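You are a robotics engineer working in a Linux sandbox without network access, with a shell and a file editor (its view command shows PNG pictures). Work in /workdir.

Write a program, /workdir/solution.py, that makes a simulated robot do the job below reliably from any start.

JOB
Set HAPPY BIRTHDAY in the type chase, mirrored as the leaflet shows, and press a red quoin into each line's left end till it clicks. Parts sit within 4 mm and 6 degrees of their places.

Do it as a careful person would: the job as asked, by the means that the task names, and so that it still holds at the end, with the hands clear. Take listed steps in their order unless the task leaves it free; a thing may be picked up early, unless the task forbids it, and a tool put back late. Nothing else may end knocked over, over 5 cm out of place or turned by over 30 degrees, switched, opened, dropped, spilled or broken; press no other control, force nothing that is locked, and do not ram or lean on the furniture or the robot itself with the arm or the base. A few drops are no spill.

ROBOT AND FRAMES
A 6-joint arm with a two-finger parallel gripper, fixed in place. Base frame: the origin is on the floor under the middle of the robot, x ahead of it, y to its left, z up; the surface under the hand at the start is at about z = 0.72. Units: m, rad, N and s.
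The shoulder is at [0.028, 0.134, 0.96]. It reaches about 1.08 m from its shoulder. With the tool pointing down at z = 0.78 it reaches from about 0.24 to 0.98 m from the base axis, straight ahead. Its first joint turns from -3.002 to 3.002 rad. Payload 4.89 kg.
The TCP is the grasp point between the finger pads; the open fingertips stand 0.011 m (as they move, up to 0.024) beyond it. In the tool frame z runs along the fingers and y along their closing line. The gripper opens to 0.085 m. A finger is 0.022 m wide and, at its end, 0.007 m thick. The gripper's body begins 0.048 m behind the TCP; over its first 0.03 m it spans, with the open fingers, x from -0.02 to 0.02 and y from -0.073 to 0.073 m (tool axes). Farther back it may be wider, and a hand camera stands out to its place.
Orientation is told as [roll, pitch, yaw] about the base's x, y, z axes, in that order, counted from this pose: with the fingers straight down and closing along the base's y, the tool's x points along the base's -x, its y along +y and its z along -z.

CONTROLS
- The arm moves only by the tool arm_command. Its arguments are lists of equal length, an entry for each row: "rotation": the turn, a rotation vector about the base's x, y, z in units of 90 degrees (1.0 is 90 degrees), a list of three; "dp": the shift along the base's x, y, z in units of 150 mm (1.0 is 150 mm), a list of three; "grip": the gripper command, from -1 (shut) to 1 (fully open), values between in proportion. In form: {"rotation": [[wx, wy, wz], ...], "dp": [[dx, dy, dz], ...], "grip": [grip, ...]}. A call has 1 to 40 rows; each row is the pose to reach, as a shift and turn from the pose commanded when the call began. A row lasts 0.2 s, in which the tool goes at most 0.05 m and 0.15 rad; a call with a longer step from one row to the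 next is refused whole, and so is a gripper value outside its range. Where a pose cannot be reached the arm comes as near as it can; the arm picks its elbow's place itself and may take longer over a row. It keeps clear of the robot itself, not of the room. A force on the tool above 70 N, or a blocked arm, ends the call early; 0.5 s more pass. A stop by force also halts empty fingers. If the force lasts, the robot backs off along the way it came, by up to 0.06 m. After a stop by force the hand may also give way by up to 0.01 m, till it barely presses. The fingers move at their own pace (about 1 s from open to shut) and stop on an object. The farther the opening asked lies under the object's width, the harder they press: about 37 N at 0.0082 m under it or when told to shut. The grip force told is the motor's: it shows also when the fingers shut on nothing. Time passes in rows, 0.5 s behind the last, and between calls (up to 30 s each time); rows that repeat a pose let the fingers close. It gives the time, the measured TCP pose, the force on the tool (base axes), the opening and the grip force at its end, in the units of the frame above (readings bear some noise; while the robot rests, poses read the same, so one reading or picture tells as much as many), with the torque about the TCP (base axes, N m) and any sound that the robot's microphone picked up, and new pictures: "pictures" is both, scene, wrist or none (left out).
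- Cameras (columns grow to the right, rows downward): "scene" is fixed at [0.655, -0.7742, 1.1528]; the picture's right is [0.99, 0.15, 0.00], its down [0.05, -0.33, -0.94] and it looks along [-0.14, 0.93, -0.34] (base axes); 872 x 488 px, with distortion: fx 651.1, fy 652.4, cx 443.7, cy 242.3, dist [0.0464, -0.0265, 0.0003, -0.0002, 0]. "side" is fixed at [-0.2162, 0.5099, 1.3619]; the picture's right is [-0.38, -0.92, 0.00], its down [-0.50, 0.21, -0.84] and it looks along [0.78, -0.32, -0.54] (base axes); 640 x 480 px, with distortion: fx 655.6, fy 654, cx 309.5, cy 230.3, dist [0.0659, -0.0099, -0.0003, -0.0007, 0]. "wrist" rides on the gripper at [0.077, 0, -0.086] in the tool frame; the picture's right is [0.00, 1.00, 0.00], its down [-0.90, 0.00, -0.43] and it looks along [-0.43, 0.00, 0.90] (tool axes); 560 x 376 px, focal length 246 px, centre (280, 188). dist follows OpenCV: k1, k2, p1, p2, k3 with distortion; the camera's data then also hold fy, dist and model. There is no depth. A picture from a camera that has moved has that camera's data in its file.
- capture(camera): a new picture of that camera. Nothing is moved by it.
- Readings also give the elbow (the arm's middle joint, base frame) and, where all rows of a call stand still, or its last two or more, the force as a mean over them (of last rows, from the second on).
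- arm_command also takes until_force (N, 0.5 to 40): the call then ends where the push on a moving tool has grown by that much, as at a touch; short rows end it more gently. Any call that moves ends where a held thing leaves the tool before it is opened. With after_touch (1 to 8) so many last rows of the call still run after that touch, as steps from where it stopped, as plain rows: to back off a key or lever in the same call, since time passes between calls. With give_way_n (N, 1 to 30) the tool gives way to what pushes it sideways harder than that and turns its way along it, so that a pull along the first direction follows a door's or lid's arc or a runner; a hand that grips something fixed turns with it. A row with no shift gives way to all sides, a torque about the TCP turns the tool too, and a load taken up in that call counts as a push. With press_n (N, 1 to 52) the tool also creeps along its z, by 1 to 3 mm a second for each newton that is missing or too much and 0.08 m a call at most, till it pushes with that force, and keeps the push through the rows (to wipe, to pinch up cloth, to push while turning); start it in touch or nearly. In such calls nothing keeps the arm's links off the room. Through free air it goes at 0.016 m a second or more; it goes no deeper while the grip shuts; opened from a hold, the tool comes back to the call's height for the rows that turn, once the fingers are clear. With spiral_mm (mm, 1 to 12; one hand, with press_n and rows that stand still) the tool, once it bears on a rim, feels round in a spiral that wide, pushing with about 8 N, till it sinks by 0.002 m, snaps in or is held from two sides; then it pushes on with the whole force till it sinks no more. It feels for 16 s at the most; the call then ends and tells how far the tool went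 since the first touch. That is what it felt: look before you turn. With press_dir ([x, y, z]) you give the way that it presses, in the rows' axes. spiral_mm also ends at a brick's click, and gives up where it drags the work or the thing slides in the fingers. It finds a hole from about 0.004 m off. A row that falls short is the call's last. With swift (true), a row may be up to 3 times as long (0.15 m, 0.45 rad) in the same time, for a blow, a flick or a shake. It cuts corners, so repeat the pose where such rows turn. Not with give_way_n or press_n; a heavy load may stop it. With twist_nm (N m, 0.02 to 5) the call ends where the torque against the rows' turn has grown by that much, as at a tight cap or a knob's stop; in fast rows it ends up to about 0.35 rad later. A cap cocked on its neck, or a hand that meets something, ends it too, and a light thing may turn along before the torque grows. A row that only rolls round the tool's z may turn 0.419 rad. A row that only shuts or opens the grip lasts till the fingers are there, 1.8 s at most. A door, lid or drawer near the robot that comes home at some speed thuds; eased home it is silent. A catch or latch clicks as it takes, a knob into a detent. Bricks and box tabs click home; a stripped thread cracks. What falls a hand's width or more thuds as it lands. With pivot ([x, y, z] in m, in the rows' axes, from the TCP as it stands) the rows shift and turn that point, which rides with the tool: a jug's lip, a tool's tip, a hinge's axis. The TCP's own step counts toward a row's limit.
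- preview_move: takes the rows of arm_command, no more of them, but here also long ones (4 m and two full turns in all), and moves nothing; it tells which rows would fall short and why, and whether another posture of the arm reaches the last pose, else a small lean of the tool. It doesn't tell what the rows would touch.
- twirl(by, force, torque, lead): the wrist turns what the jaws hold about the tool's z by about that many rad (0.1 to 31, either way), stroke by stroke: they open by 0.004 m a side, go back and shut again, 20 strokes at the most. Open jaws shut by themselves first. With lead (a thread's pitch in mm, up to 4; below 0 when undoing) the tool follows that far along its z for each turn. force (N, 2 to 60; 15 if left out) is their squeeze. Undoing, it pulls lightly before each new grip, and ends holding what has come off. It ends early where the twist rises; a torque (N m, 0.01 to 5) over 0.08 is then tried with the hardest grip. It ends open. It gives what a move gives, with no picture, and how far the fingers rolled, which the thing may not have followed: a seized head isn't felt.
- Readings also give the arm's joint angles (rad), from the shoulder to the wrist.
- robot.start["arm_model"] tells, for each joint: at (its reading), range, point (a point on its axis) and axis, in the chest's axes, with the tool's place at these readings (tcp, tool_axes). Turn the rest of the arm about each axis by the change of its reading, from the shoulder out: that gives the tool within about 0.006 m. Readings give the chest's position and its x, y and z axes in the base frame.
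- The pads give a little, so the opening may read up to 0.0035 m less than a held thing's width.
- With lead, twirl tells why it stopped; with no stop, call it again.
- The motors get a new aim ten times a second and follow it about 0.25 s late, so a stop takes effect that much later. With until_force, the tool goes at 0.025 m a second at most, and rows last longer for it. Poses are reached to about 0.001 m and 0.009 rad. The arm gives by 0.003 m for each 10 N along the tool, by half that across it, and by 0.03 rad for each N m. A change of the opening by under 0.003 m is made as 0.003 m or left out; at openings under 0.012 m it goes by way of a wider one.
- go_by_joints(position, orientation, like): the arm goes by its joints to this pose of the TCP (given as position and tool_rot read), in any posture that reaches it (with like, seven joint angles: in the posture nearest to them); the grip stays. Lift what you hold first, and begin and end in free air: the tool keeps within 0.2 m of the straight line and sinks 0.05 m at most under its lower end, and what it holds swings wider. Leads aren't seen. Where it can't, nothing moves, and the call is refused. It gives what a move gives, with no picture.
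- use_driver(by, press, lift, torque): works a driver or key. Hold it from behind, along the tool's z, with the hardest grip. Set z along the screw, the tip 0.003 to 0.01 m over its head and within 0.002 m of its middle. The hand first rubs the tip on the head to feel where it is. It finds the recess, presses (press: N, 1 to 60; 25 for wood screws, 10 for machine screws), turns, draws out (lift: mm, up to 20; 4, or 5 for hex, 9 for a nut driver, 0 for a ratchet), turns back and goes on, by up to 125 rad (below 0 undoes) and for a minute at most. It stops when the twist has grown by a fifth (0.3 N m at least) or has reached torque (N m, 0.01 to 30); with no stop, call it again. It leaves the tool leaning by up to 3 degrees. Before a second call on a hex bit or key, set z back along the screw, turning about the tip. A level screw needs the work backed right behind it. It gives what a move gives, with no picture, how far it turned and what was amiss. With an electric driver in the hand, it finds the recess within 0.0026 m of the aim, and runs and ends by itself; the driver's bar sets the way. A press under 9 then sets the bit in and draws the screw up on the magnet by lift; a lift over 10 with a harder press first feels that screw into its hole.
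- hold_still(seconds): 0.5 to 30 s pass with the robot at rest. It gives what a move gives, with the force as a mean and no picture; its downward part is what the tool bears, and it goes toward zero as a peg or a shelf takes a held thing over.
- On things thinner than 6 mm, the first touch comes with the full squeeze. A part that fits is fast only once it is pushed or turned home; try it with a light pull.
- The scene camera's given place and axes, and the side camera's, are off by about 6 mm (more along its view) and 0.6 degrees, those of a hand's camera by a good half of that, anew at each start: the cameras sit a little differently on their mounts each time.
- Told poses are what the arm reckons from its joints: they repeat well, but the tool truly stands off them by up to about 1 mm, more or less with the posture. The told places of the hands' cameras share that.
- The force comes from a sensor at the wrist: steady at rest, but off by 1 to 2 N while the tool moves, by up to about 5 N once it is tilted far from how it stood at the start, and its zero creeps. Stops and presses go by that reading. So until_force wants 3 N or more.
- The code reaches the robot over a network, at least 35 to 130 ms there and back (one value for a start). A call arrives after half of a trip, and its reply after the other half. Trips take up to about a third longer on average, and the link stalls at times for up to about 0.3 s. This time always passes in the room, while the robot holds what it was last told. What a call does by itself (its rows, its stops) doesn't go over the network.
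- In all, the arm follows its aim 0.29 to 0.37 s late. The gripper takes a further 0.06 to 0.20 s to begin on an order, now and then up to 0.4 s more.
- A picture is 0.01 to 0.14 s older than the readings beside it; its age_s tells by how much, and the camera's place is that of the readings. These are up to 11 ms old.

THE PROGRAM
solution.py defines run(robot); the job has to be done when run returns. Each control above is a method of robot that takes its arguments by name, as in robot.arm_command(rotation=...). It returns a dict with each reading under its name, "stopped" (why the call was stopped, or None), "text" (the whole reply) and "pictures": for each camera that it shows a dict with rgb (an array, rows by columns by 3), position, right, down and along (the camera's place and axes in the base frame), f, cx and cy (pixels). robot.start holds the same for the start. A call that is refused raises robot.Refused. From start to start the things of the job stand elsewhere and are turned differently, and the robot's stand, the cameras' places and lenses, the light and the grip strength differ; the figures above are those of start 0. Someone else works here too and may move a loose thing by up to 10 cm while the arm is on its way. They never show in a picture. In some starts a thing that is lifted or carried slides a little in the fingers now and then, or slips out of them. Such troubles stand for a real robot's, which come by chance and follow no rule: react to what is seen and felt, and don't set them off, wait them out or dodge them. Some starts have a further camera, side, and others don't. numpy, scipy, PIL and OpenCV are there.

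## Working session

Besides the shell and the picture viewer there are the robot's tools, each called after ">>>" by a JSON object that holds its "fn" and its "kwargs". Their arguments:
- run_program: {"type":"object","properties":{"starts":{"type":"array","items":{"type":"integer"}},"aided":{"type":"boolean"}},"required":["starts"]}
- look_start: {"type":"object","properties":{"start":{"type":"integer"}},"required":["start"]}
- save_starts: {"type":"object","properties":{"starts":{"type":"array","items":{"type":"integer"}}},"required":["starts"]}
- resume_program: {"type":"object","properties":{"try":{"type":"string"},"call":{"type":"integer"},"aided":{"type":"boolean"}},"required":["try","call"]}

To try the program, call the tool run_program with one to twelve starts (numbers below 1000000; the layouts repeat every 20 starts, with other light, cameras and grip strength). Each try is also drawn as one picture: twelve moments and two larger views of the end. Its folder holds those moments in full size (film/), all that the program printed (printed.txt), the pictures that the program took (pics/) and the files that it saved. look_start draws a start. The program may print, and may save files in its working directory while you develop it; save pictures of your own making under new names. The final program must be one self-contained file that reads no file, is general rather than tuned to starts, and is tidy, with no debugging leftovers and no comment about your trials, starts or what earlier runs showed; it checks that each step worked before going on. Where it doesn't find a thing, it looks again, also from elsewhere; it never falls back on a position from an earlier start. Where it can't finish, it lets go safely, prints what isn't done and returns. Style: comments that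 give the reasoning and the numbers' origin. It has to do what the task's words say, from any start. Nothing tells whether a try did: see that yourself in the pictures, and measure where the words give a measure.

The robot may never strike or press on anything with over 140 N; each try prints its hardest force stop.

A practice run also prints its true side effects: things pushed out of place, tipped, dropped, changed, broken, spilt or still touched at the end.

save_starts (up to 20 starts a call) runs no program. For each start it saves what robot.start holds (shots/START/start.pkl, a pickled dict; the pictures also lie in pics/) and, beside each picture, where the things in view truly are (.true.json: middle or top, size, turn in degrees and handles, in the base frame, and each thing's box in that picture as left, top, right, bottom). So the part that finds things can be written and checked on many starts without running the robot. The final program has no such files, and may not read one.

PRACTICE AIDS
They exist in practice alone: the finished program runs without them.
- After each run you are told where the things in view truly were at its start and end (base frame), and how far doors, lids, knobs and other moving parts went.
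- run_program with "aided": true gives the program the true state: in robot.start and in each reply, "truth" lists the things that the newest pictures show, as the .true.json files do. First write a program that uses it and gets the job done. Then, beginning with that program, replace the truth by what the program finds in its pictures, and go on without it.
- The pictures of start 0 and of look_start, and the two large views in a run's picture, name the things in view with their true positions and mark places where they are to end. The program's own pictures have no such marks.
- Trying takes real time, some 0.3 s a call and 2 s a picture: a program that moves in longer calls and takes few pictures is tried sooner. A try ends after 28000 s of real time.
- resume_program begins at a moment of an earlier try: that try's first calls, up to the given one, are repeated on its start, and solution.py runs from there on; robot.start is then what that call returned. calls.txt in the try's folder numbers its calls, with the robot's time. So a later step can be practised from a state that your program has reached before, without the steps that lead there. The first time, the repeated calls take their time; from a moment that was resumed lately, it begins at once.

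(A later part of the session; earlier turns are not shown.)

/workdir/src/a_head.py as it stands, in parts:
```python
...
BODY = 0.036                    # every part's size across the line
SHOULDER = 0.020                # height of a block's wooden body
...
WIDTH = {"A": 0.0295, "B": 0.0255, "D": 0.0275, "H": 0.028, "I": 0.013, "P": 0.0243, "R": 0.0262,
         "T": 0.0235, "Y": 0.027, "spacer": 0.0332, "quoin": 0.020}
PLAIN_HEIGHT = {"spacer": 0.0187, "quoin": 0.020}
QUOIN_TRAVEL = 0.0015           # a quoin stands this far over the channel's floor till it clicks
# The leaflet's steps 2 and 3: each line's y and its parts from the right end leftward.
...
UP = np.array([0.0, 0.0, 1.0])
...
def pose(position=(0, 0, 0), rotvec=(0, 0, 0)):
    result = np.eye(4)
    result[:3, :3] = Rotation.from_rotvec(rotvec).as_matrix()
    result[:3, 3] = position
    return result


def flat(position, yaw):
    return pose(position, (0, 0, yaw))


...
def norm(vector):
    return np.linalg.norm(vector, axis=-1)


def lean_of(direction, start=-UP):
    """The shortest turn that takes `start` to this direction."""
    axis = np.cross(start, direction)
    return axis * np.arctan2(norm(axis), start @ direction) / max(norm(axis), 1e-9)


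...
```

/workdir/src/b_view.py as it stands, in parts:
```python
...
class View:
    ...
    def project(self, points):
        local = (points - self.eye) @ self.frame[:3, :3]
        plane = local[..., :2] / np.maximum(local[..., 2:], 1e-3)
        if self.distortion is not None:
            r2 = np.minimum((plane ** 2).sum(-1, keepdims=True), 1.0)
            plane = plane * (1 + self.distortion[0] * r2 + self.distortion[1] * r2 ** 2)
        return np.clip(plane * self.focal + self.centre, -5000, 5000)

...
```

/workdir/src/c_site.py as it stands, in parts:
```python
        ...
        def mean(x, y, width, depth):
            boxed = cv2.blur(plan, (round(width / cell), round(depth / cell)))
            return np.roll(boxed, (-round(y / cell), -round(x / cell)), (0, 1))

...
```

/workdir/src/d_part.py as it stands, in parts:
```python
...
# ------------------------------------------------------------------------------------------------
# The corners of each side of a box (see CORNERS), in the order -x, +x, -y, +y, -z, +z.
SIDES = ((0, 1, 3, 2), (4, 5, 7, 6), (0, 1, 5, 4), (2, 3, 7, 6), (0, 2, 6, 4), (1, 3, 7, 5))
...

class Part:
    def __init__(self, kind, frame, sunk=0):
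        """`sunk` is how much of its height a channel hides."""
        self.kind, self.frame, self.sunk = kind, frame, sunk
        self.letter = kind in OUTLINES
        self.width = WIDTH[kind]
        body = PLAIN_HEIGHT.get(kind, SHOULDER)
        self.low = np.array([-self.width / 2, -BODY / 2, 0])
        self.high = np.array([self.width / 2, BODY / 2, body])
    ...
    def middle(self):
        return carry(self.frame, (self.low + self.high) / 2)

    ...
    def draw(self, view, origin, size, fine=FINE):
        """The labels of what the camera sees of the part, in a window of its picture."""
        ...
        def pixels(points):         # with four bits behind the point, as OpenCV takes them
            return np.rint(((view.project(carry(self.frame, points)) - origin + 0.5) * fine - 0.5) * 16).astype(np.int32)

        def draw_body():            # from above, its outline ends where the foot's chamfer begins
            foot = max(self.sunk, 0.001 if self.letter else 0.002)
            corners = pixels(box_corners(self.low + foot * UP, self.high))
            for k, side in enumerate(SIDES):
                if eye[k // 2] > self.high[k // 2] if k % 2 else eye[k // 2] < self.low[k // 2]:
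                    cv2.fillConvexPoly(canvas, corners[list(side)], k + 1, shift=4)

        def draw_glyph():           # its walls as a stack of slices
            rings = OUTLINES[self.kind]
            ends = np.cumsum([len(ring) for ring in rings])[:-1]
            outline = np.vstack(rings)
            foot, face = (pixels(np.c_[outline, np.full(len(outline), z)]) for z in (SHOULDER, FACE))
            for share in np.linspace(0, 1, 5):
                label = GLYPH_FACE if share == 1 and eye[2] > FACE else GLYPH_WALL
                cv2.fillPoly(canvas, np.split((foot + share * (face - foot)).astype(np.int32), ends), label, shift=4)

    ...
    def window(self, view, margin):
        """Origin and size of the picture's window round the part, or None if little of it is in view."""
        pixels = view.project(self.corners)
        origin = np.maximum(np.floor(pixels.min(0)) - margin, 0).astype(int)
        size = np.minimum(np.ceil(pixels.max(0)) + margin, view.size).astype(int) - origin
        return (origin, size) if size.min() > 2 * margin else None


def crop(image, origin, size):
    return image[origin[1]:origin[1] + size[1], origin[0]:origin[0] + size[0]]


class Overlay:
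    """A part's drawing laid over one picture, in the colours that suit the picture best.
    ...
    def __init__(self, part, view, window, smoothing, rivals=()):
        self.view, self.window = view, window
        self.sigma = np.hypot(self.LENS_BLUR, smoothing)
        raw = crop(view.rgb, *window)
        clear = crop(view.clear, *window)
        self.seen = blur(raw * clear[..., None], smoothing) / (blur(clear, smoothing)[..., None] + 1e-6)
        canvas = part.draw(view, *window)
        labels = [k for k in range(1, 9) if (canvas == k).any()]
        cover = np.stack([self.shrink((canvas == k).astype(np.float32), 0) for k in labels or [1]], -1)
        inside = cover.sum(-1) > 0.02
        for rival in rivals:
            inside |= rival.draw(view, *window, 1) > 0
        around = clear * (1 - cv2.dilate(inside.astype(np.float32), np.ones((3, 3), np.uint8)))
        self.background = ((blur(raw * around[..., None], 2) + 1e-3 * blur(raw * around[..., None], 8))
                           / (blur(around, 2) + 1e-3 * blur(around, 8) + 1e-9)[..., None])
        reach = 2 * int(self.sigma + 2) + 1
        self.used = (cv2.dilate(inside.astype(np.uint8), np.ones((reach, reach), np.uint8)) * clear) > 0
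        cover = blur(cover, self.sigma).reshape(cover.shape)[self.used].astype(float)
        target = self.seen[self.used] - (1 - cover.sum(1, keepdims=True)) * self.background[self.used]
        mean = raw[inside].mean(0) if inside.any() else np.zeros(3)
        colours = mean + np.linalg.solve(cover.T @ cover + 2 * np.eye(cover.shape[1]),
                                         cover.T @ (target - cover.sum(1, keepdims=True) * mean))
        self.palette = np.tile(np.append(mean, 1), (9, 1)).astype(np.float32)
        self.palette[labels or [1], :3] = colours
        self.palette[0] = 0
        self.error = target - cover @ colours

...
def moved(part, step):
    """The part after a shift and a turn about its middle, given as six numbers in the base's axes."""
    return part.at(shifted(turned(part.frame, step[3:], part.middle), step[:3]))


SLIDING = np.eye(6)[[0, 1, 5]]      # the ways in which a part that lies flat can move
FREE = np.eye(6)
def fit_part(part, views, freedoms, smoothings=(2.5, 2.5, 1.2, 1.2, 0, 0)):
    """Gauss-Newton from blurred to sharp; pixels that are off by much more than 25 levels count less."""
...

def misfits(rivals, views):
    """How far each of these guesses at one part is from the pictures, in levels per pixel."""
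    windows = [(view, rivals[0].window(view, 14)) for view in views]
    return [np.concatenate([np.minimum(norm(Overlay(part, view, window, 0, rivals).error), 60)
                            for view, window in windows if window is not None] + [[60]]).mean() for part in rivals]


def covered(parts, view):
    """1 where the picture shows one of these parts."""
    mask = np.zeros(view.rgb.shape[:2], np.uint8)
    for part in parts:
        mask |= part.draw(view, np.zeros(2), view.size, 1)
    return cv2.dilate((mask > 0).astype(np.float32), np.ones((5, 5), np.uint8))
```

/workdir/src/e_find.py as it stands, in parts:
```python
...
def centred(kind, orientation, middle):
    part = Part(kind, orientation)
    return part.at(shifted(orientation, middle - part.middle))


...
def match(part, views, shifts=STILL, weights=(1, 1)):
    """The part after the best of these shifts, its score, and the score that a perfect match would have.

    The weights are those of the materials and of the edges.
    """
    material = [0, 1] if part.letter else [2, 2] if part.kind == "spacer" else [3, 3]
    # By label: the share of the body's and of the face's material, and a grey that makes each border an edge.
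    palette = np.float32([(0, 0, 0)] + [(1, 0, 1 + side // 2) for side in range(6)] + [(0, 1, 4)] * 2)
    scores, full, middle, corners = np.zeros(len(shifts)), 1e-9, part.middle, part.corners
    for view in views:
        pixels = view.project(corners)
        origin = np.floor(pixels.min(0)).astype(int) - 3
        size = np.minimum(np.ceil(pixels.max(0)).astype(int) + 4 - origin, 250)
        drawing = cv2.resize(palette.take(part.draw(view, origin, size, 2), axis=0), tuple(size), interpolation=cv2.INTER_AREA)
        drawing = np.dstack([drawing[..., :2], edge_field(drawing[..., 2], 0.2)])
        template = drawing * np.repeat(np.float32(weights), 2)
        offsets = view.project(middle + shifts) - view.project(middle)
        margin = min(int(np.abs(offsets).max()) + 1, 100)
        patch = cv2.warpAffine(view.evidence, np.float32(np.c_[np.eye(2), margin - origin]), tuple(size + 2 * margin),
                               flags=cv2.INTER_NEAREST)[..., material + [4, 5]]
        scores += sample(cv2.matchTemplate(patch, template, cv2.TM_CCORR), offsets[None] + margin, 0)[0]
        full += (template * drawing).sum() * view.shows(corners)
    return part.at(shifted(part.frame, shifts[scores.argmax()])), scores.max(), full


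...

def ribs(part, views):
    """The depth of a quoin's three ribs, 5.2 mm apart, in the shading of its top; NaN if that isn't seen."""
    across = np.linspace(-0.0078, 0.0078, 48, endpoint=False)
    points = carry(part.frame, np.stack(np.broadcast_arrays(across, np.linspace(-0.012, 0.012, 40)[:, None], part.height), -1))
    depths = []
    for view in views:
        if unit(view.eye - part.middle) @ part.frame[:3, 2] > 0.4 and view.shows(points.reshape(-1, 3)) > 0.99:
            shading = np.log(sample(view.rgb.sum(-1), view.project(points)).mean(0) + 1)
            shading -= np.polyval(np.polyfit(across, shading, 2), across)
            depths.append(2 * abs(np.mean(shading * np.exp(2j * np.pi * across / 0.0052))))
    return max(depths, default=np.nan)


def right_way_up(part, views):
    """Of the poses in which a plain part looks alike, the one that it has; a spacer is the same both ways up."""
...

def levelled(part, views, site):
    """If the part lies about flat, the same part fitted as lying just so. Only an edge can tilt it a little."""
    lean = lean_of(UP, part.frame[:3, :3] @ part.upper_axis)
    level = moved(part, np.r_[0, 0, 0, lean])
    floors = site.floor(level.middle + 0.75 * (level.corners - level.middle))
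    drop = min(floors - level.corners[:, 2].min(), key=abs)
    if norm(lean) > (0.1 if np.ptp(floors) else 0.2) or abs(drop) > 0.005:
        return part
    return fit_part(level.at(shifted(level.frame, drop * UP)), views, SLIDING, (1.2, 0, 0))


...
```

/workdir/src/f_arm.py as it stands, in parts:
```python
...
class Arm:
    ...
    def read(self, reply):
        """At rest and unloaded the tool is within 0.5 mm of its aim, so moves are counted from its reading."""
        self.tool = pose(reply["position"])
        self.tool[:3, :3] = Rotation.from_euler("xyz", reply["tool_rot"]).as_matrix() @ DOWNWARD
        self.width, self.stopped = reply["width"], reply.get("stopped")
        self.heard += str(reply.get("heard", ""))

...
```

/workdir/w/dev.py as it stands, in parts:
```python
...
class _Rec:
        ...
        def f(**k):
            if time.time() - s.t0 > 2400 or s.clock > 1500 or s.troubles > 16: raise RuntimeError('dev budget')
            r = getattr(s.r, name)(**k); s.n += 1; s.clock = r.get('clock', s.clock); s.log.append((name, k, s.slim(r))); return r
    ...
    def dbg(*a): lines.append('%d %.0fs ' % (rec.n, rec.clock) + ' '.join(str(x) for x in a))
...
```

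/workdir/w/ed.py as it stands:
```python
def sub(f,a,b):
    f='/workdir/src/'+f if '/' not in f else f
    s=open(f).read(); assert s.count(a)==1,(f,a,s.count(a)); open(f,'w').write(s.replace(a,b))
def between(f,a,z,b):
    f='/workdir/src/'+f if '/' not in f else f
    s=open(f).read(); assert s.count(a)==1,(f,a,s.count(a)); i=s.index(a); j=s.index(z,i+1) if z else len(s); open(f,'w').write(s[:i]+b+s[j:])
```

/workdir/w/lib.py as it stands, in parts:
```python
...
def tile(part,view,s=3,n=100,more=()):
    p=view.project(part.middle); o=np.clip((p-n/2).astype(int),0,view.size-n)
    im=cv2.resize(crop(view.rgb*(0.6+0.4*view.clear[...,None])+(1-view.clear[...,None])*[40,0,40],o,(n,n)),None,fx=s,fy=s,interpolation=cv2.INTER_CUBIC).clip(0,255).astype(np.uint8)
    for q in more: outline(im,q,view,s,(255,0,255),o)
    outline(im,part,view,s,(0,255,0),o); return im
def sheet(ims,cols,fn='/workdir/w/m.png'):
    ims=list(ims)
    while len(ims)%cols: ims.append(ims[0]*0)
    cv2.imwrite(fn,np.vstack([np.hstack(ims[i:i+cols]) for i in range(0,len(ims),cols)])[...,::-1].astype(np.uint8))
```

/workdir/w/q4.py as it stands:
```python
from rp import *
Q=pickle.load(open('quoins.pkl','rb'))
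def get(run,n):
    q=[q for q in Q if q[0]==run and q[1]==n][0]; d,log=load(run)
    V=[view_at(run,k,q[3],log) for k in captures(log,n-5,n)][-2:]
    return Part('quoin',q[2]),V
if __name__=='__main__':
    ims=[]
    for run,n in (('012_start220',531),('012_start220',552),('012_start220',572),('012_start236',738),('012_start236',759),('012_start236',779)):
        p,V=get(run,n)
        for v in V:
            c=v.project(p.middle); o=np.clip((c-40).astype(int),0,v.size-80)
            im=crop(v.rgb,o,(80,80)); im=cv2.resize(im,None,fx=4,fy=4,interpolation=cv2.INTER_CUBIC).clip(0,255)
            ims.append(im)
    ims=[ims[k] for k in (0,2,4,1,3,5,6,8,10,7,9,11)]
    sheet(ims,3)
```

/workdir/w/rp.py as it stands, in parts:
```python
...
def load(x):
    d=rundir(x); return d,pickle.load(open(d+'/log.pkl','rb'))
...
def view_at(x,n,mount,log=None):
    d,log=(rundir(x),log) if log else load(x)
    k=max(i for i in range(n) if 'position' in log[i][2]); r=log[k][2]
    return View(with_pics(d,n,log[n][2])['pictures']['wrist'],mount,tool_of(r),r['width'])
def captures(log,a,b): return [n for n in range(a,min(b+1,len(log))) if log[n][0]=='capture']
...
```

View /workdir/w/m.png

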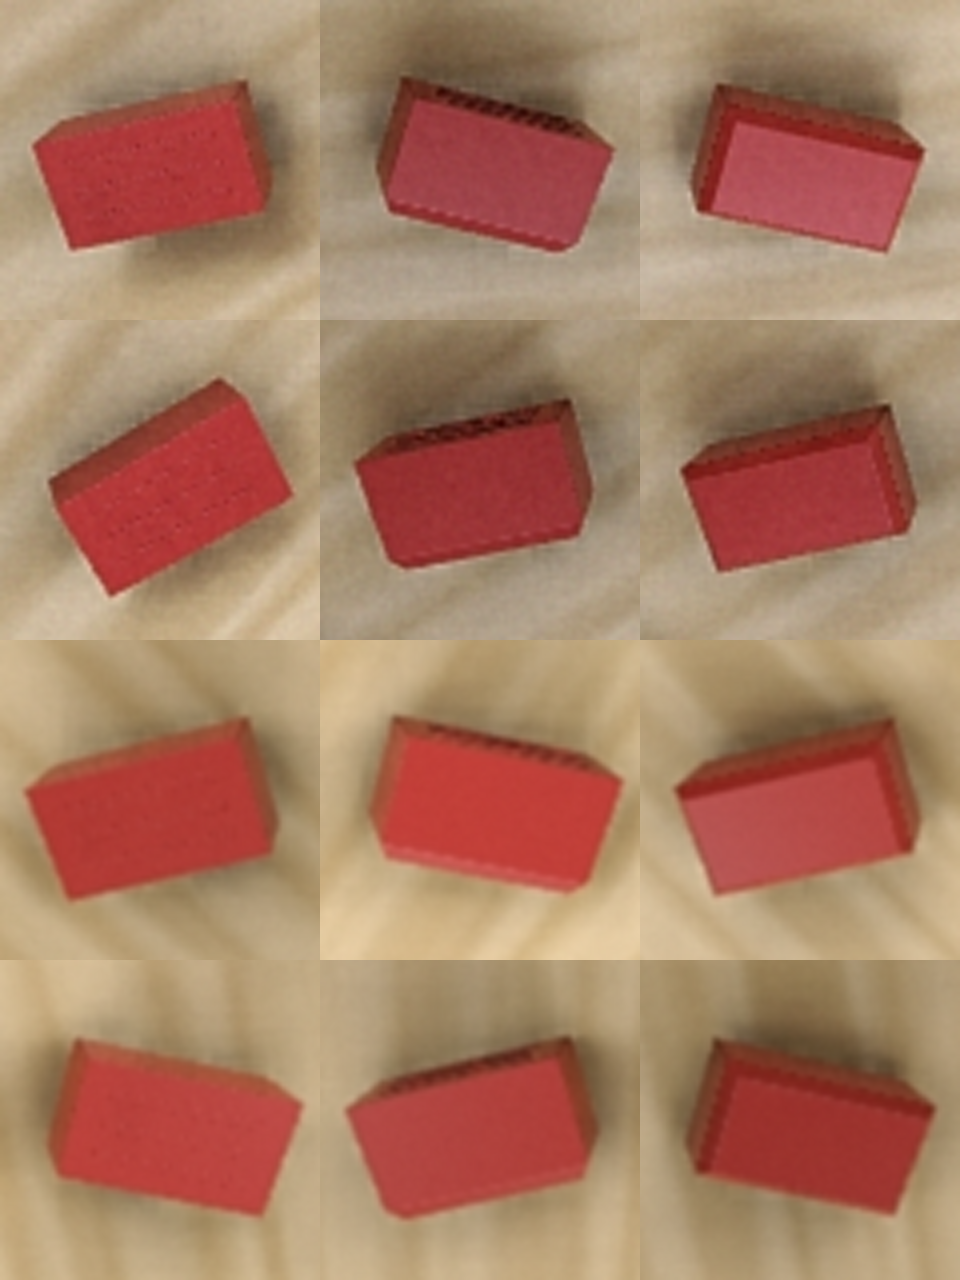

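```bash
cd /workdir/w; cp -r ../src ../src_012; cat > e1.py <<'E'
from ed import *
between('d_part.py','# The corners of each side of a box','class Part:','''# Labels in a drawing: 0 is the background, then come the body's underside, its top, its four sides, the
# four chamfers round its foot, and the letter.
FACETS = ([[0, 1, 2, 3], [8, 9, 10, 11]]
          + [[ring + k, ring + (k + 1) % 4, ring + 4 + (k + 1) % 4, ring + 4 + k] for ring in (4, 0) for k in range(4)])
GLYPH_WALL, GLYPH_FACE = 11, 12
FINE = 4                            # drawings are made this much finer than the picture


@functools.lru_cache(maxsize=None)
def body_shape(kind, sunk):
    """The corners of a part's body in three rings from the foot up, and each facet's plane."""
    inset, rise = CHAMFER.get(kind, CHAMFER["letter"])
    square = np.array([(1, -1), (1, 1), (-1, 1), (-1, -1)])
    half = np.array([WIDTH[kind], BODY]) / 2
    rings = ((inset, 0), (0, rise), (0, PLAIN_HEIGHT.get(kind, SHOULDER)))
    corners = np.vstack([np.c_[square * (half - less), np.full(4, z)] for less, z in rings])
    facets = corners[FACETS]
    normals = np.cross(facets[:, 1] - facets[:, 0], facets[:, 2] - facets[:, 0])
    normals[0] *= -1
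    return np.maximum(corners, (-1, -1, sunk)), normals, (normals * facets[:, 0]).sum(1)


''')
between('d_part.py','        def draw_body():','        def draw_glyph():','''        def draw_body():
            corners, normals, offsets = body_shape(self.kind, self.sunk)
            corners = pixels(corners)
            for k in np.flatnonzero(normals @ eye > offsets):
                if k < 6 or not self.sunk:
                    cv2.fillConvexPoly(canvas, corners[FACETS[k]], int(k) + 1, shift=4)

''')
sub('d_part.py','for k in range(1, 9) if','for k in range(1, GLYPH_FACE + 1) if')
sub('d_part.py','np.tile(np.append(mean, 1), (9, 1))','np.tile(np.append(mean, 1), (GLYPH_FACE + 1, 1))')
sub('e_find.py','[(1, 0, 1 + side // 2) for side in range(6)]','[(1, 0, grey) for grey in (3, 3, 1, 2, 1, 2, 3, 3, 3, 3)]')
sub('a_head.py','QUOIN_TRAVEL =','CHAMFER = {"letter": (0.001, 0.001), "spacer": (0.002, 0.002), "quoin": (0.002, 0.002)}    # round the foot: in, up\nQUOIN_TRAVEL =')
E
python e1.py; cat > q5.py <<'E'
from q4 import *
import lib
def rolls(p): return [centred(p.kind,p.frame@pose(rotvec=(0,t,0)),p.middle) for t in np.arange(4)*np.pi/2]
def level(p):
    q=moved(p,np.r_[0,0,0,lean_of(UP,p.frame[:3,:3]@p.upper_axis)]); return q
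if __name__=='__main__':
  D=[get(*k) for k in (('012_start220',572),('012_start236',779),('012_start247',593))]
  for inset in (0.0015,0.002,0.0025,0.003):
    row=[]
    for rise in (0.001,0.0015,0.002,0.0025,0.003,0.004):
        CHAMFER['quoin']=(inset,rise); body_shape.cache_clear(); m=[]
        for p,V in D:
            q=min(rolls(level(p)),key=lambda q:q.frame[2,2]); q=fit_part(q,V,FREE[[0,1,2,5]],(1.2,0,0,0))
            m.append(misfits([q,p],V)[0])
        row.append(np.mean(m))
    print(inset,np.round(row,2))
E
python q5.py
```

```text
0.0015 [8.34 8.12 7.95 7.77 7.69 7.67]
0.002 [7.74 7.51 7.4  7.27 7.21 7.29]
0.0025 [7.77 7.74 7.79 7.82 7.89 8.14]
0.003 [8.54 8.6  8.7  8.8  8.91 9.2 ]
```

```bash
cd /workdir/w; cat > q6.py <<'E'
from q5 import *
CHAMFER['quoin']=(0.002,0.003); body_shape.cache_clear()
for run,n,_,_ in Q:
    p,V=get(run,n); 
    R=rolls(level(p)); k=np.argmin([q.tilt for q in R]); R=R[k:]+R[:k]
    t=time.time()
    R=[fit_part(q,V,FREE[[0,1,2,5]],(0,0)) for q in R]
    m=np.array(misfits(R,V)); print(run[4:],n,'t%.0f'%np.degrees(p.tilt),'z%.0f'%(p.middle[2]*1000),m.round(2),(m/m[0]).round(2)[1:],'%.1fs'%(time.time()-t))
E
python q6.py
```

```text
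start222 478 t0 z739 [7.69 8.46 8.05 8.49] [1.1  1.05 1.1 ] 0.1s
start222 577 t0 z739 [7.92 8.34 8.17 8.47] [1.05 1.03 1.07] 0.1s
start223 509 t0 z739 [7.96 8.25 7.75 8.08] [1.04 0.97 1.01] 0.1s
start223 538 t0 z739 [8.22 8.75 8.16 8.43] [1.06 0.99 1.03] 0.1s
start225 736 t0 z738 [8.8  9.43 9.4  9.05] [1.07 1.07 1.03] 0.1s
start225 765 t0 z738 [ 9.36 10.24 10.04  9.67] [1.09 1.07 1.03] 0.1s
start228 489 t0 z739 [6.64 6.92 6.47 7.08] [1.04 0.97 1.07] 0.1s
start228 514 t0 z739 [7.23 7.63 7.18 7.58] [1.05 0.99 1.05] 0.1s
start228 550 t0 z739 [7.23 7.57 7.35 7.5 ] [1.05 1.02 1.04] 0.1s
start228 578 t0 z730 [6.3  6.82 6.31 6.77] [1.08 1.   1.08] 0.1s
start221 646 t0 z739 [8.41 8.79 8.09 8.97] [1.05 0.96 1.07] 0.1s
start221 706 t0 z739 [ 9.86 10.3   9.71 10.58] [1.04 0.98 1.07] 0.1s
start221 735 t0 z739 [ 9.75 10.64 10.19 10.29] [1.09 1.05 1.06] 0.1s
start229 660 t0 z739 [7.84 8.39 8.22 8.22] [1.07 1.05 1.05] 0.1s
start229 685 t0 z739 [7.94 8.38 8.13 8.22] [1.06 1.02 1.04] 0.1s
start229 715 t0 z739 [6.96 7.56 7.22 7.38] [1.09 1.04 1.06] 0.1s
start235 643 t0 z739 [7.98 8.33 8.06 8.25] [1.04 1.01 1.03] 0.1s
start235 678 t0 z739 [8.99 9.55 9.05 9.37] [1.06 1.01 1.04] 0.1s
start235 741 t0 z739 [7.97 8.37 8.59 8.58] [1.05 1.08 1.08] 0.1s
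start220 531 t0 z739 [7.63 8.45 7.54 8.19] [1.11 0.99 1.07] 0.1s
start220 552 t0 z739 [10.64 10.57  9.49 10.03] [0.99 0.89 0.94] 0.1s
start220 572 t0 z739 [16.51 11.38  9.13 16.18] [0.69 0.55 0.98] 0.1s
start220 635 t0 z741 [19.04 17.47 13.61 17.61] [0.92 0.71 0.92] 0.1s
start224 518 t0 z739 [6.25 6.79 6.99 6.73] [1.09 1.12 1.08] 0.1s
start224 548 t0 z739 [8.51 8.84 8.75 8.46] [1.04 1.03 0.99] 0.1s
start226 493 t0 z739 [8.55 9.01 9.2  9.54] [1.05 1.08 1.12] 0.1s
start226 522 t0 z739 [11.07 12.37 11.2  11.26] [1.12 1.01 1.02] 0.1s
start230 592 t0 z739 [7.66 8.17 7.68 8.09] [1.07 1.   1.06] 0.1s
start230 617 t0 z739 [8.02 8.49 8.28 8.46] [1.06 1.03 1.05] 0.1s
start230 647 t0 z739 [7.16 7.89 7.26 7.65] [1.1  1.01 1.07] 0.1s
start230 684 t0 z739 [8.19 8.76 8.35 8.32] [1.07 1.02 1.02] 0.1s
start232 481 t0 z739 [ 9.81 10.24  9.96 10.25] [1.04 1.02 1.05] 0.1s
start232 516 t0 z739 [9.02 9.56 9.67 9.42] [1.06 1.07 1.04] 0.1s
start233 481 t0 z738 [8.12 8.91 8.9  8.29] [1.1  1.1  1.02] 0.1s
start233 510 t0 z738 [6.65 7.69 7.96 7.6 ] [1.16 1.2  1.14] 0.1s
start233 535 t0 z738 [7.08 7.53 7.31 7.55] [1.06 1.03 1.07] 0.1s
start236 708 t0 z738 [6.5  7.04 7.57 6.92] [1.08 1.16 1.06] 0.1s
start236 738 t0 z738 [4.92 5.57 5.61 5.56] [1.13 1.14 1.13] 0.1s
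start236 759 t0 z738 [8.43 8.66 8.73 6.91] [1.03 1.03 0.82] 0.1s
start236 779 t0 z738 [12.15  8.31  6.14 11.94] [0.68 0.5  0.98] 0.1s
start247 522 t0 z739 [7.46 8.27 7.53 7.9 ] [1.11 1.01 1.06] 0.1s
start247 551 t0 z739 [5.39 5.8  5.64 5.9 ] [1.08 1.05 1.09] 0.1s
start247 572 t0 z739 [7.73 7.13 7.08 7.56] [0.92 0.92 0.98] 0.1s
start247 593 t0 z739 [12.22 12.01  6.95  9.25] [0.98 0.57 0.76] 0.1s
start247 644 t0 z741 [17.32 12.01 12.27 18.95] [0.69 0.71 1.09] 0.1s
start251 533 t0 z739 [10.58 10.9  10.46 10.61] [1.03 0.99 1.  ] 0.1s
start251 562 t0 z739 [8.68 9.1  8.96 8.93] [1.05 1.03 1.03] 0.1s
start251 591 t0 z739 [7.46 8.   7.94 8.  ] [1.07 1.06 1.07] 0.1s
```

```bash
cd /workdir/w; cat > q6.py <<'E'
from q5 import *
CHAMFER['quoin']=(0.002,0.003); body_shape.cache_clear()
def inner(R,V,er):
    out=[]
    for q in R:
        e=[]
        for v in V:
            w=R[0].window(v,8); o=Overlay(q,v,w,0,R)
            top=np.isin(R[0].draw(v,*w,1),[2]).astype(np.uint8); allin=np.min([r.draw(v,*w,1)>0 for r in R],0).astype(np.uint8)
            m=cv2.erode(allin,cv2.getStructuringElement(cv2.MORPH_CROSS,(3,3)),iterations=er)*top
            e.append(norm(o.error)[m[o.used]>0])
        out.append(np.sqrt((np.concatenate(e)**2).mean()))
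    return np.array(out)
for run,n,_,_ in Q:
    p,V=get(run,n); 
    R=rolls(level(p)); k=np.argmin([q.tilt for q in R]); R=R[k:]+R[:k]
    R=[fit_part(q,V,FREE[[0,1,2,5]],(0,0,0,0)) for q in R]
    s=''
    for er in (1,2):
        m=inner(R,V,er); s+=' %5.2f %s'%(m[0],(m/m[0]).round(2)[1:])
    print(run[9:],n,s,np.round([1000*ribs(q,V) for q in R]),np.round([(q.middle[2]-R[0].middle[2])*1000 for q in R[1:]],1))
E
python q6.py
```

```text
222 478   7.43 [1.03 0.88 0.98]  6.60 [1.1  0.95 0.99] [13. nan nan nan] [0.6 2.7 0. ]
222 577   8.18 [1.01 0.94 1.02]  7.76 [1.04 0.98 1.03] [18. nan nan nan] [0.4 2.7 0.4]
223 509   8.13 [1.   0.9  0.95]  7.79 [1.   0.92 0.95] [25. nan nan nan] [0.4 2.7 0.1]
223 538   7.85 [1.05 0.95 0.99]  7.46 [1.05 0.97 1.01] [15. nan nan nan] [0.6 2.7 0.1]
225 736  10.02 [1.05 0.99 0.98]  9.92 [1.05 0.99 0.98] [28. nan nan nan] [0.4 2.7 0.3]
225 765  10.36 [1.05 0.97 1.  ]  9.93 [1.06 0.98 1.  ] [29. nan nan nan] [0.4 2.6 0.3]
228 489   7.47 [0.99 0.91 1.  ]  7.36 [0.99 0.92 1.01] [10. nan nan nan] [0.3 2.9 0.4]
228 514   9.02 [1.   0.93 1.  ]  8.97 [1.   0.95 1.  ] [ 9. nan nan nan] [0.4 3.  0.2]
228 550   8.10 [1.   0.92 0.98]  8.02 [1.   0.93 0.98] [11. nan nan nan] [0.4 3.  0.3]
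228 578   6.36 [1.03 0.9  0.95]  6.10 [1.02 0.94 0.98] [22. nan nan nan] [0.4 2.9 0.4]
221 646   9.04 [1.02 0.88 0.98]  8.53 [1.03 0.92 0.98] [24. nan nan nan] [0.3 2.7 0.1]
221 706  10.65 [1.   0.93 1.02] 10.05 [1.02 0.97 1.02] [20. nan nan nan] [0.3 2.7 0.3]
221 735   9.83 [1.   0.91 1.02]  9.45 [1.   0.94 1.04] [20. nan nan nan] [0.1 2.4 0.2]
229 660   7.89 [1.   0.9  0.97]  7.45 [1.   0.95 1.01] [15. nan nan nan] [0.3 2.8 0.3]
229 685   7.79 [1.03 0.98 1.01]  7.53 [1.02 0.98 1.02] [11. nan nan nan] [0.3 2.7 0.2]
229 715   6.81 [1.03 0.93 1.03]  6.51 [1.03 0.96 1.04] [12. nan nan nan] [0.4 2.8 0.3]
235 643   7.76 [1.   0.93 0.98]  7.45 [1.   0.95 0.98] [19. nan nan nan] [0.5 2.8 0.2]
235 678   9.13 [1.04 0.97 1.  ]  8.95 [1.04 0.98 1.01] [16. nan nan nan] [0.4 2.9 0.2]
235 741   7.79 [1.02 0.97 1.02]  7.46 [1.03 0.99 1.02] [20. nan nan nan] [0.3 2.5 0.3]
220 531   7.08 [1.05 0.88 0.98]  6.28 [1.09 0.94 0.99] [ 4. nan nan nan] [0.6 2.7 0.5]
220 552   9.57 [0.96 0.74 1.04]  7.56 [0.96 0.9  1.24] [ 3. nan nan nan] [0.3 2.7 0.5]
220 572  25.71 [0.62 0.33 0.93] 25.72 [0.59 0.31 0.93] [28. nan nan nan] [1.1 2.9 0.5]
220 635  26.13 [0.81 0.47 0.88] 26.16 [0.8  0.46 0.87] [ 2. nan nan nan] [0.6 3.  0.3]
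224 518   5.35 [0.99 0.93 1.02]  4.91 [1.   1.   1.02] [ 8. nan nan nan] [0.2 2.5 0.2]
224 548   8.83 [1.   0.94 0.93]  8.76 [1.   0.94 0.93] [20. nan nan nan] [0.4 2.7 0.3]
226 493   9.85 [1.01 0.91 1.01]  9.56 [1.01 0.94 1.01] [17. nan nan nan] [0.4 2.3 0.3]
226 522  13.43 [1.06 0.93 1.01] 13.12 [1.07 0.95 1.01] [24. nan nan nan] [0.3 2.1 0.3]
230 592   8.27 [1.   0.9  0.99]  7.99 [1.02 0.93 0.99] [ 7. nan nan nan] [0.4 2.7 0.4]
230 617   9.39 [1.01 0.93 1.01]  9.15 [1.   0.95 1.02] [ 7. nan nan nan] [0.3 2.7 0.3]
230 647   7.19 [0.99 0.91 1.04]  6.92 [1.   0.94 1.06] [13. nan nan nan] [0.1 2.9 0.5]
230 684   8.44 [1.01 0.91 1.  ]  7.93 [1.02 0.95 1.03] [20. nan nan nan] [0.2 2.5 0.3]
232 481  10.01 [0.99 0.97 1.01]  9.47 [1.   0.98 1.04] [20. nan nan nan] [0.3 2.7 0.3]
232 516   8.82 [1.02 1.   1.01]  8.51 [1.02 1.02 1.01] [20. nan nan nan] [0.5 2.7 0.4]
233 481   9.38 [1.03 0.95 1.01]  9.21 [1.03 0.96 1.02] [24. nan nan nan] [0.5 2.5 0.4]
233 510   5.54 [1.12 0.94 1.08]  4.83 [1.18 1.03 1.11] [11. nan nan nan] [0.3 2.6 0.4]
233 535   7.45 [1.   0.94 1.  ]  7.21 [1.   0.97 1.01] [ 6. nan nan nan] [0.2 2.8 0.3]
236 708   6.91 [0.98 0.92 0.98]  6.61 [1.   0.95 0.98] [ 8. nan nan nan] [0.3 2.5 0.2]
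236 738   4.25 [0.99 0.88 1.03]  3.80 [1.02 0.97 1.03] [ 4. nan nan nan] [0.3 2.8 0.4]
236 759   7.50 [1.04 0.82 0.71]  6.79 [1.05 0.85 0.74] [ 2. nan nan nan] [0.3 2.5 0.6]
236 779  19.13 [0.59 0.28 0.93] 19.27 [0.57 0.27 0.92] [22. nan nan nan] [0.6 3.  0.3]
247 522   7.71 [1.01 0.89 1.04]  7.42 [1.02 0.92 1.06] [15. nan nan nan] [0.3 2.8 0.4]
247 551   4.97 [1.02 0.93 1.01]  4.68 [1.03 0.97 1.02] [ 5. nan nan nan] [0.2 2.7 0.4]
247 572   5.90 [1.   0.71 0.97]  4.42 [1.23 0.9  1.02] [ 2. nan nan nan] [0.5 2.8 0.5]
247 593  18.15 [0.94 0.37 0.71] 18.01 [0.95 0.37 0.66] [11. nan nan nan] [0.7 3.  0.9]
247 644  24.25 [0.63 0.5  1.02] 20.37 [0.74 0.57 1.02] [ 6. nan nan nan] [ 0.3  1.9 -0.1]
251 533  12.51 [0.99 0.93 0.96] 12.43 [0.99 0.94 0.96] [23. nan nan nan] [0.4 2.5 0.3]
251 562   8.35 [1.02 0.94 0.96]  7.92 [1.03 0.97 0.96] [14. nan nan nan] [0.9 2.9 0.6]
251 591   7.12 [0.99 0.93 1.01]  6.61 [1.02 1.   1.01] [ 8. nan nan nan] [0.3 2.6 0.3]
```

```bash
cd /workdir/w; cat > q7.py <<'E'
from q5 import *
CHAMFER['quoin']=(0.002,0.003); body_shape.cache_clear()
ims=[]
for run,n in (('012_start220',552),('012_start247',572),('012_start236',759)):
    p,V=get(run,n); 
    R=rolls(level(p)); k=np.argmin([q.tilt for q in R]); R=R[k:]+R[:k]
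    R=[fit_part(q,V,SLIDING,(0,0,0,0)) for q in R]; print(np.round(misfits(R,V),2))
    for v in V:
        c=v.project(p.middle); o=np.clip((c-36).astype(int),0,v.size-72)
        raw=cv2.resize(crop(v.rgb,o,(72,72)),None,fx=4,fy=4,interpolation=cv2.INTER_CUBIC).clip(0,255)
        ims+=[raw,tile(R[1],v,4,72),tile(R[3],v,4,72)]
sheet([ims[k] for k in (0,1,2,3,6,7,8,9,12,13,14,15)],4)
E
python q7.py
```

```text
[10.62 10.58 10.92 10.09]
[7.86 7.13 8.37 7.59]
[8.52 8.87 9.76 7.4 ]
```

View /workdir/w/m.png

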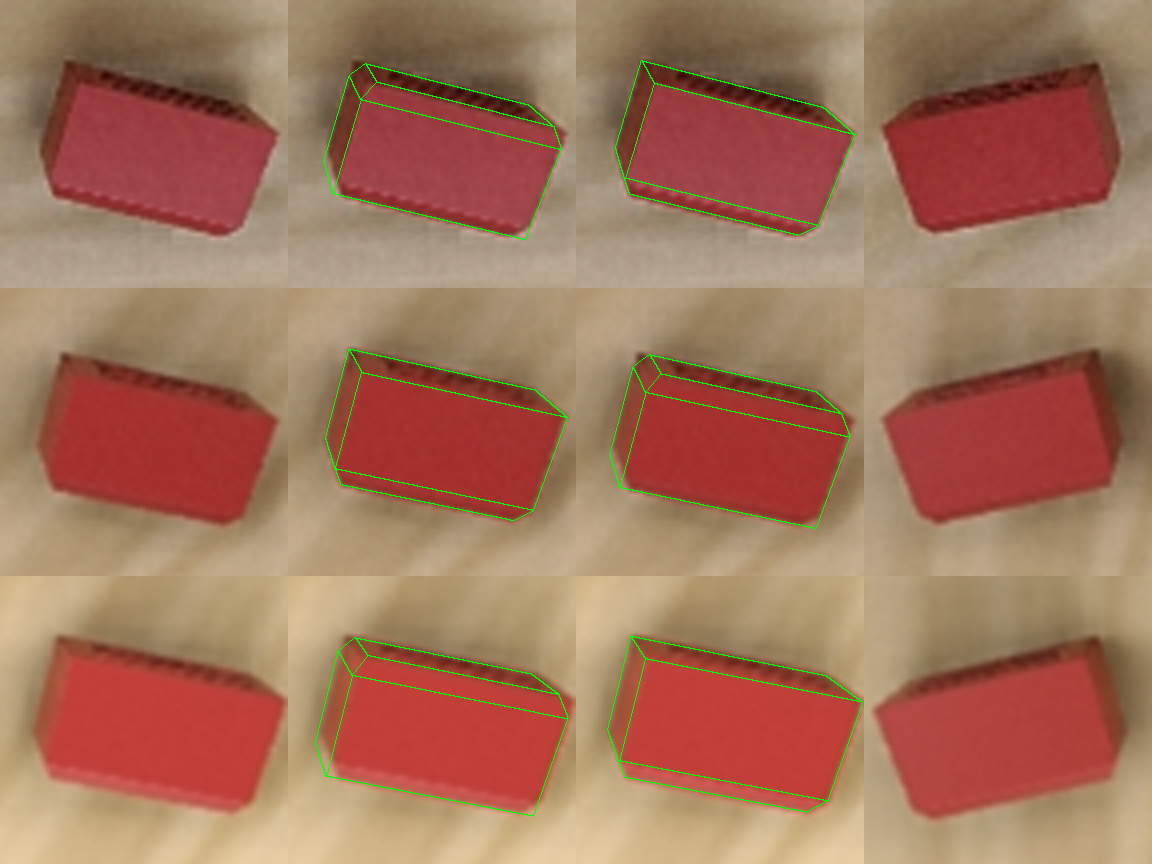

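```bash
cd /workdir/w; cat > q6.py <<'E'
from q5 import *
CHAMFER['quoin']=(0.002,0.003); body_shape.cache_clear()
def mis2(rivals,views,f):
    windows = [(view, rivals[0].window(view, 14)) for view in views]
    return np.array([np.concatenate([f(Overlay(part, view, window, 0, rivals)) for view, window in windows]).mean() for part in rivals])
F=[lambda o:np.minimum(norm(o.error),60), lambda o:np.minimum(norm(o.error),60)**2, lambda o:(o.error@np.array([1,-1,0]))**2, lambda o:(o.error@np.array([1,-1.55,0.55]))**2]
up=[]
for run,n,_,_ in Q:
    p,V=get(run,n); 
    R=rolls(level(p)); k=np.argmin([q.tilt for q in R]); R=R[k:]+R[:k]
    R=[fit_part(q,V,SLIDING,(0,0,0)) for q in R]
    M=[mis2(R,V,f) for f in F]; M=np.array([m[1:]/m[0] for m in M])
    if (run[9:],n) in (('220',552),('220',572),('220',635),('236',759),('236',779),('247',572),('247',593),('247',644)): print(run[9:],n,*M.round(2))
    else: up.append(M)
up=np.array(up); print(np.sort(up.min(2),0)[:5].T, np.median(up,0))
E
python q6.py
```

```text
220 552 [1.   1.03 0.95] [1.   1.08 0.84] [1.42 2.33 0.78] [1.45 2.37 0.7 ]
220 572 [0.68 0.55 0.95] [0.51 0.29 0.91] [0.83 0.18 0.96] [0.8  0.14 0.91]
220 635 [0.83 0.76 0.91] [0.82 0.74 0.88] [0.4  0.76 0.68] [0.41 0.74 0.71]
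236 759 [1.04 1.14 0.87] [1.09 1.53 0.74] [1.3  2.66 0.75] [1.3  2.75 0.75]
236 779 [0.65 0.51 0.94] [0.47 0.24 0.89] [0.87 0.33 0.9 ] [0.85 0.29 0.88]
247 572 [0.91 1.06 0.97] [0.7  1.18 0.96] [0.64 1.88 1.22] [0.6  1.83 1.19]
247 593 [0.95 0.53 0.76] [0.93 0.22 0.61] [0.95 0.12 0.83] [0.93 0.09 0.82]
247 644 [0.71 0.73 1.1 ] [0.6  0.62 1.15] [0.16 0.33 1.19] [0.19 0.35 1.19]
[[1.017 1.017 1.022 1.023 1.034]
 [1.055 1.071 1.105 1.117 1.126]
 [1.325 1.356 1.379 1.415 1.432]
 [1.34  1.355 1.394 1.407 1.48 ]] [[1.081 1.167 1.069]
 [1.243 1.654 1.227]
 [1.884 4.271 1.796]
 [1.971 4.484 1.912]]
```

```bash
cd /workdir/w; cat > q8.py <<'E'
from rp import *
import re
def samples(kinds):
    for d in sorted(glob.glob('/workdir/runs/01[012]_*')):
        run=d.split('/')[-1]; txt=open(d+'/dbg.txt').read().splitlines(); log=load(run)[1]
        m=np.array(eval([l for l in txt if ' find_chase ' in l][0].split('find_chase ')[1])[2])/1000
        for l in txt:
            g=re.search(r"^(\d+) .* look_again \('.*', '(\w+)\[(.*)\] yaw(.*) tilt0\*'\)",l)
            if g and g[2] in kinds:
                n=int(g[1]); V=[view_at(run,k,m,log) for k in captures(log,n-5,n)][-2:]
                p=centred(g[2],flat((0,0,0),np.radians(float(g[4]))),np.array(eval(g[3]))/1000)
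                if len(V)==2: yield run,n,fit_part(p,V,FREE[[0,1,2,5]],(1.2,0,0)),V
def mis2(rivals,views,f):
    windows = [(view, rivals[0].window(view, 14)) for view in views]
    return np.array([np.concatenate([f(Overlay(part, view, window, 0, rivals)) for view, window in windows]).mean() for part in rivals])
if __name__=='__main__':
  for kind,key in ((('spacer',),'spacer'),(('quoin',),'quoin'),(('H','D'),'letter')):
    S=list(samples(kind))[:24]; row=[]
    for rise in (0.0005,0.001,0.0015,0.002,0.0025,0.003,0.004):
        CHAMFER[key]=(CHAMFER[key][0],rise); body_shape.cache_clear()
        row.append(np.mean([mis2([fit_part(p,V,SLIDING,(0,0))],V,lambda o:np.minimum(norm(o.error),60)**2)[0] for _,_,p,V in S]))
    print(key,len(S),np.round(row,1))
E
python q8.py
```

```text
spacer 24 [191.2 189.4 188.3 187.8 188.1 188.9 192.9]
quoin 24 [160.7 157.1 154.3 151.8 150.1 148.9 148.6]
letter 24 [362.2 361.9 362.  362.9 363.7 364.8 368.6]
```

```bash
cd /workdir/w; cat > e2.py <<'E'
from ed import *
sub('a_head.py','CHAMFER = {"letter": (0.001, 0.001), "spacer": (0.002, 0.002), "quoin": (0.002, 0.002)}    # round the foot: in, up\n','CHAMFER = {"letter": (0.001, 0.001), "spacer": (0.002, 0.002), "quoin": (0.002, 0.003)}    # round the foot: in, up\n')
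between('d_part.py','def misfits(','def covered(','''def misfits(rivals, views, cost=lambda error: np.minimum(norm(error), 60)):
    """How far each of these guesses at one part is from the pictures: the mean cost of a pixel's error."""
    windows = [(view, rivals[0].window(view, 14)) for view in views]
    return np.array([np.concatenate([cost(Overlay(part, view, window, 0, rivals).error) for view, window in windows
                                     if window is not None] + [[60]]).mean() for part in rivals])


''')
between('e_find.py','def ribs(','def levelled(','''def right_way_up(part, views, site):
    """A plain part looks nearly alike in several poses. From close by, the chamfer round its foot tells which it has."""
    if part.letter:
        return part
    turns = np.arange(0, 2 * np.pi, np.pi if part.kind == "spacer" else np.pi / 2)
    poses = sorted((centred(part.kind, part.frame @ pose(rotvec=(0, turn, 0)), part.middle) for turn in turns),
                   key=lambda guess: guess.tilt)
    if not part.seen_closely or site.in_chase(part.middle):
        return poses[0]
    poses = [levelled(guess, views, site) if poses[0].tilt < 0.2 else fit_part(guess, views, FREE, (0, 0, 0)) for guess in poses]
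    # Red minus green shows a quoin's outline and leaves out its shadow. The wrong poses are worse by a third or more.
    costs = misfits(poses, views, lambda error: (error ** 2).sum(1) + 9 * (error[:, 0] - error[:, 1]) ** 2)
    return poses[costs.argmin() if costs.min() < 0.92 * costs[0] else 0]


''')
E
python e2.py; cat > q9.py <<'E'
from q8 import *
from q5 import get,rolls,level,Q
cost=lambda error: (error ** 2).sum(1) + 9 * (error[:, 0] - error[:, 1]) ** 2
out=[]
for run,n,p,V in samples(('spacer',)):
    R=[centred('spacer',p.frame@pose(rotvec=(0,t,0)),p.middle) for t in (0,np.pi)]; R=[fit_part(q,V,SLIDING,(1.2,0,0)) for q in R]
    m=misfits(R,V,cost); out.append(m[1]/m[0])
print(np.sort(out).round(2))
up=[]
for run,n,_,_ in Q:
    p,V=get(run,n); R=sorted(rolls(level(p)),key=lambda q:q.tilt); R=[fit_part(q,V,SLIDING,(1.2,0,0)) for q in R]; m=misfits(R,V,cost); m=m[1:]/m[0]
    if (run[9:],n) in (('220',552),('220',572),('220',635),('236',759),('236',779),('247',572),('247',593),('247',644)): print(run[9:],n,m.round(2))
    else: up.append(m.min())
print(np.sort(up).round(2))
E
python q9.py
```

```text
[1.01 1.02 1.05 1.05 1.06 1.06 1.07 1.08 1.09 1.09 1.09 1.09 1.1  1.1  1.13 1.14 1.16 1.16 1.17 1.17 1.18 1.19 1.2  1.21 1.21 1.22 1.22 1.23 1.24 1.24 1.27
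 1.28 1.31 1.32 1.32 1.34 1.34 1.35 1.39 1.43]
220 552 [1.23 0.77 1.67]
220 572 [0.66 0.94 0.22]
220 635 [0.47 0.68 0.66]
236 759 [1.26 0.71 2.38]
236 779 [0.71 0.89 0.29]
247 572 [0.65 1.16 1.68]
247 593 [0.95 0.75 0.15]
247 644 [0.24 1.21 0.39]
[1.3  1.31 1.31 1.32 1.35 1.35 1.36 1.4  1.44 1.47 1.48 1.5  1.51 1.53 1.53 1.56 1.56 1.58 1.59 1.61 1.62 1.63 1.63 1.64 1.65 1.66 1.67 1.78 1.79 1.79 1.81
 1.84 1.85 1.88 1.9  1.94 2.03 2.09 2.11 2.21]
```

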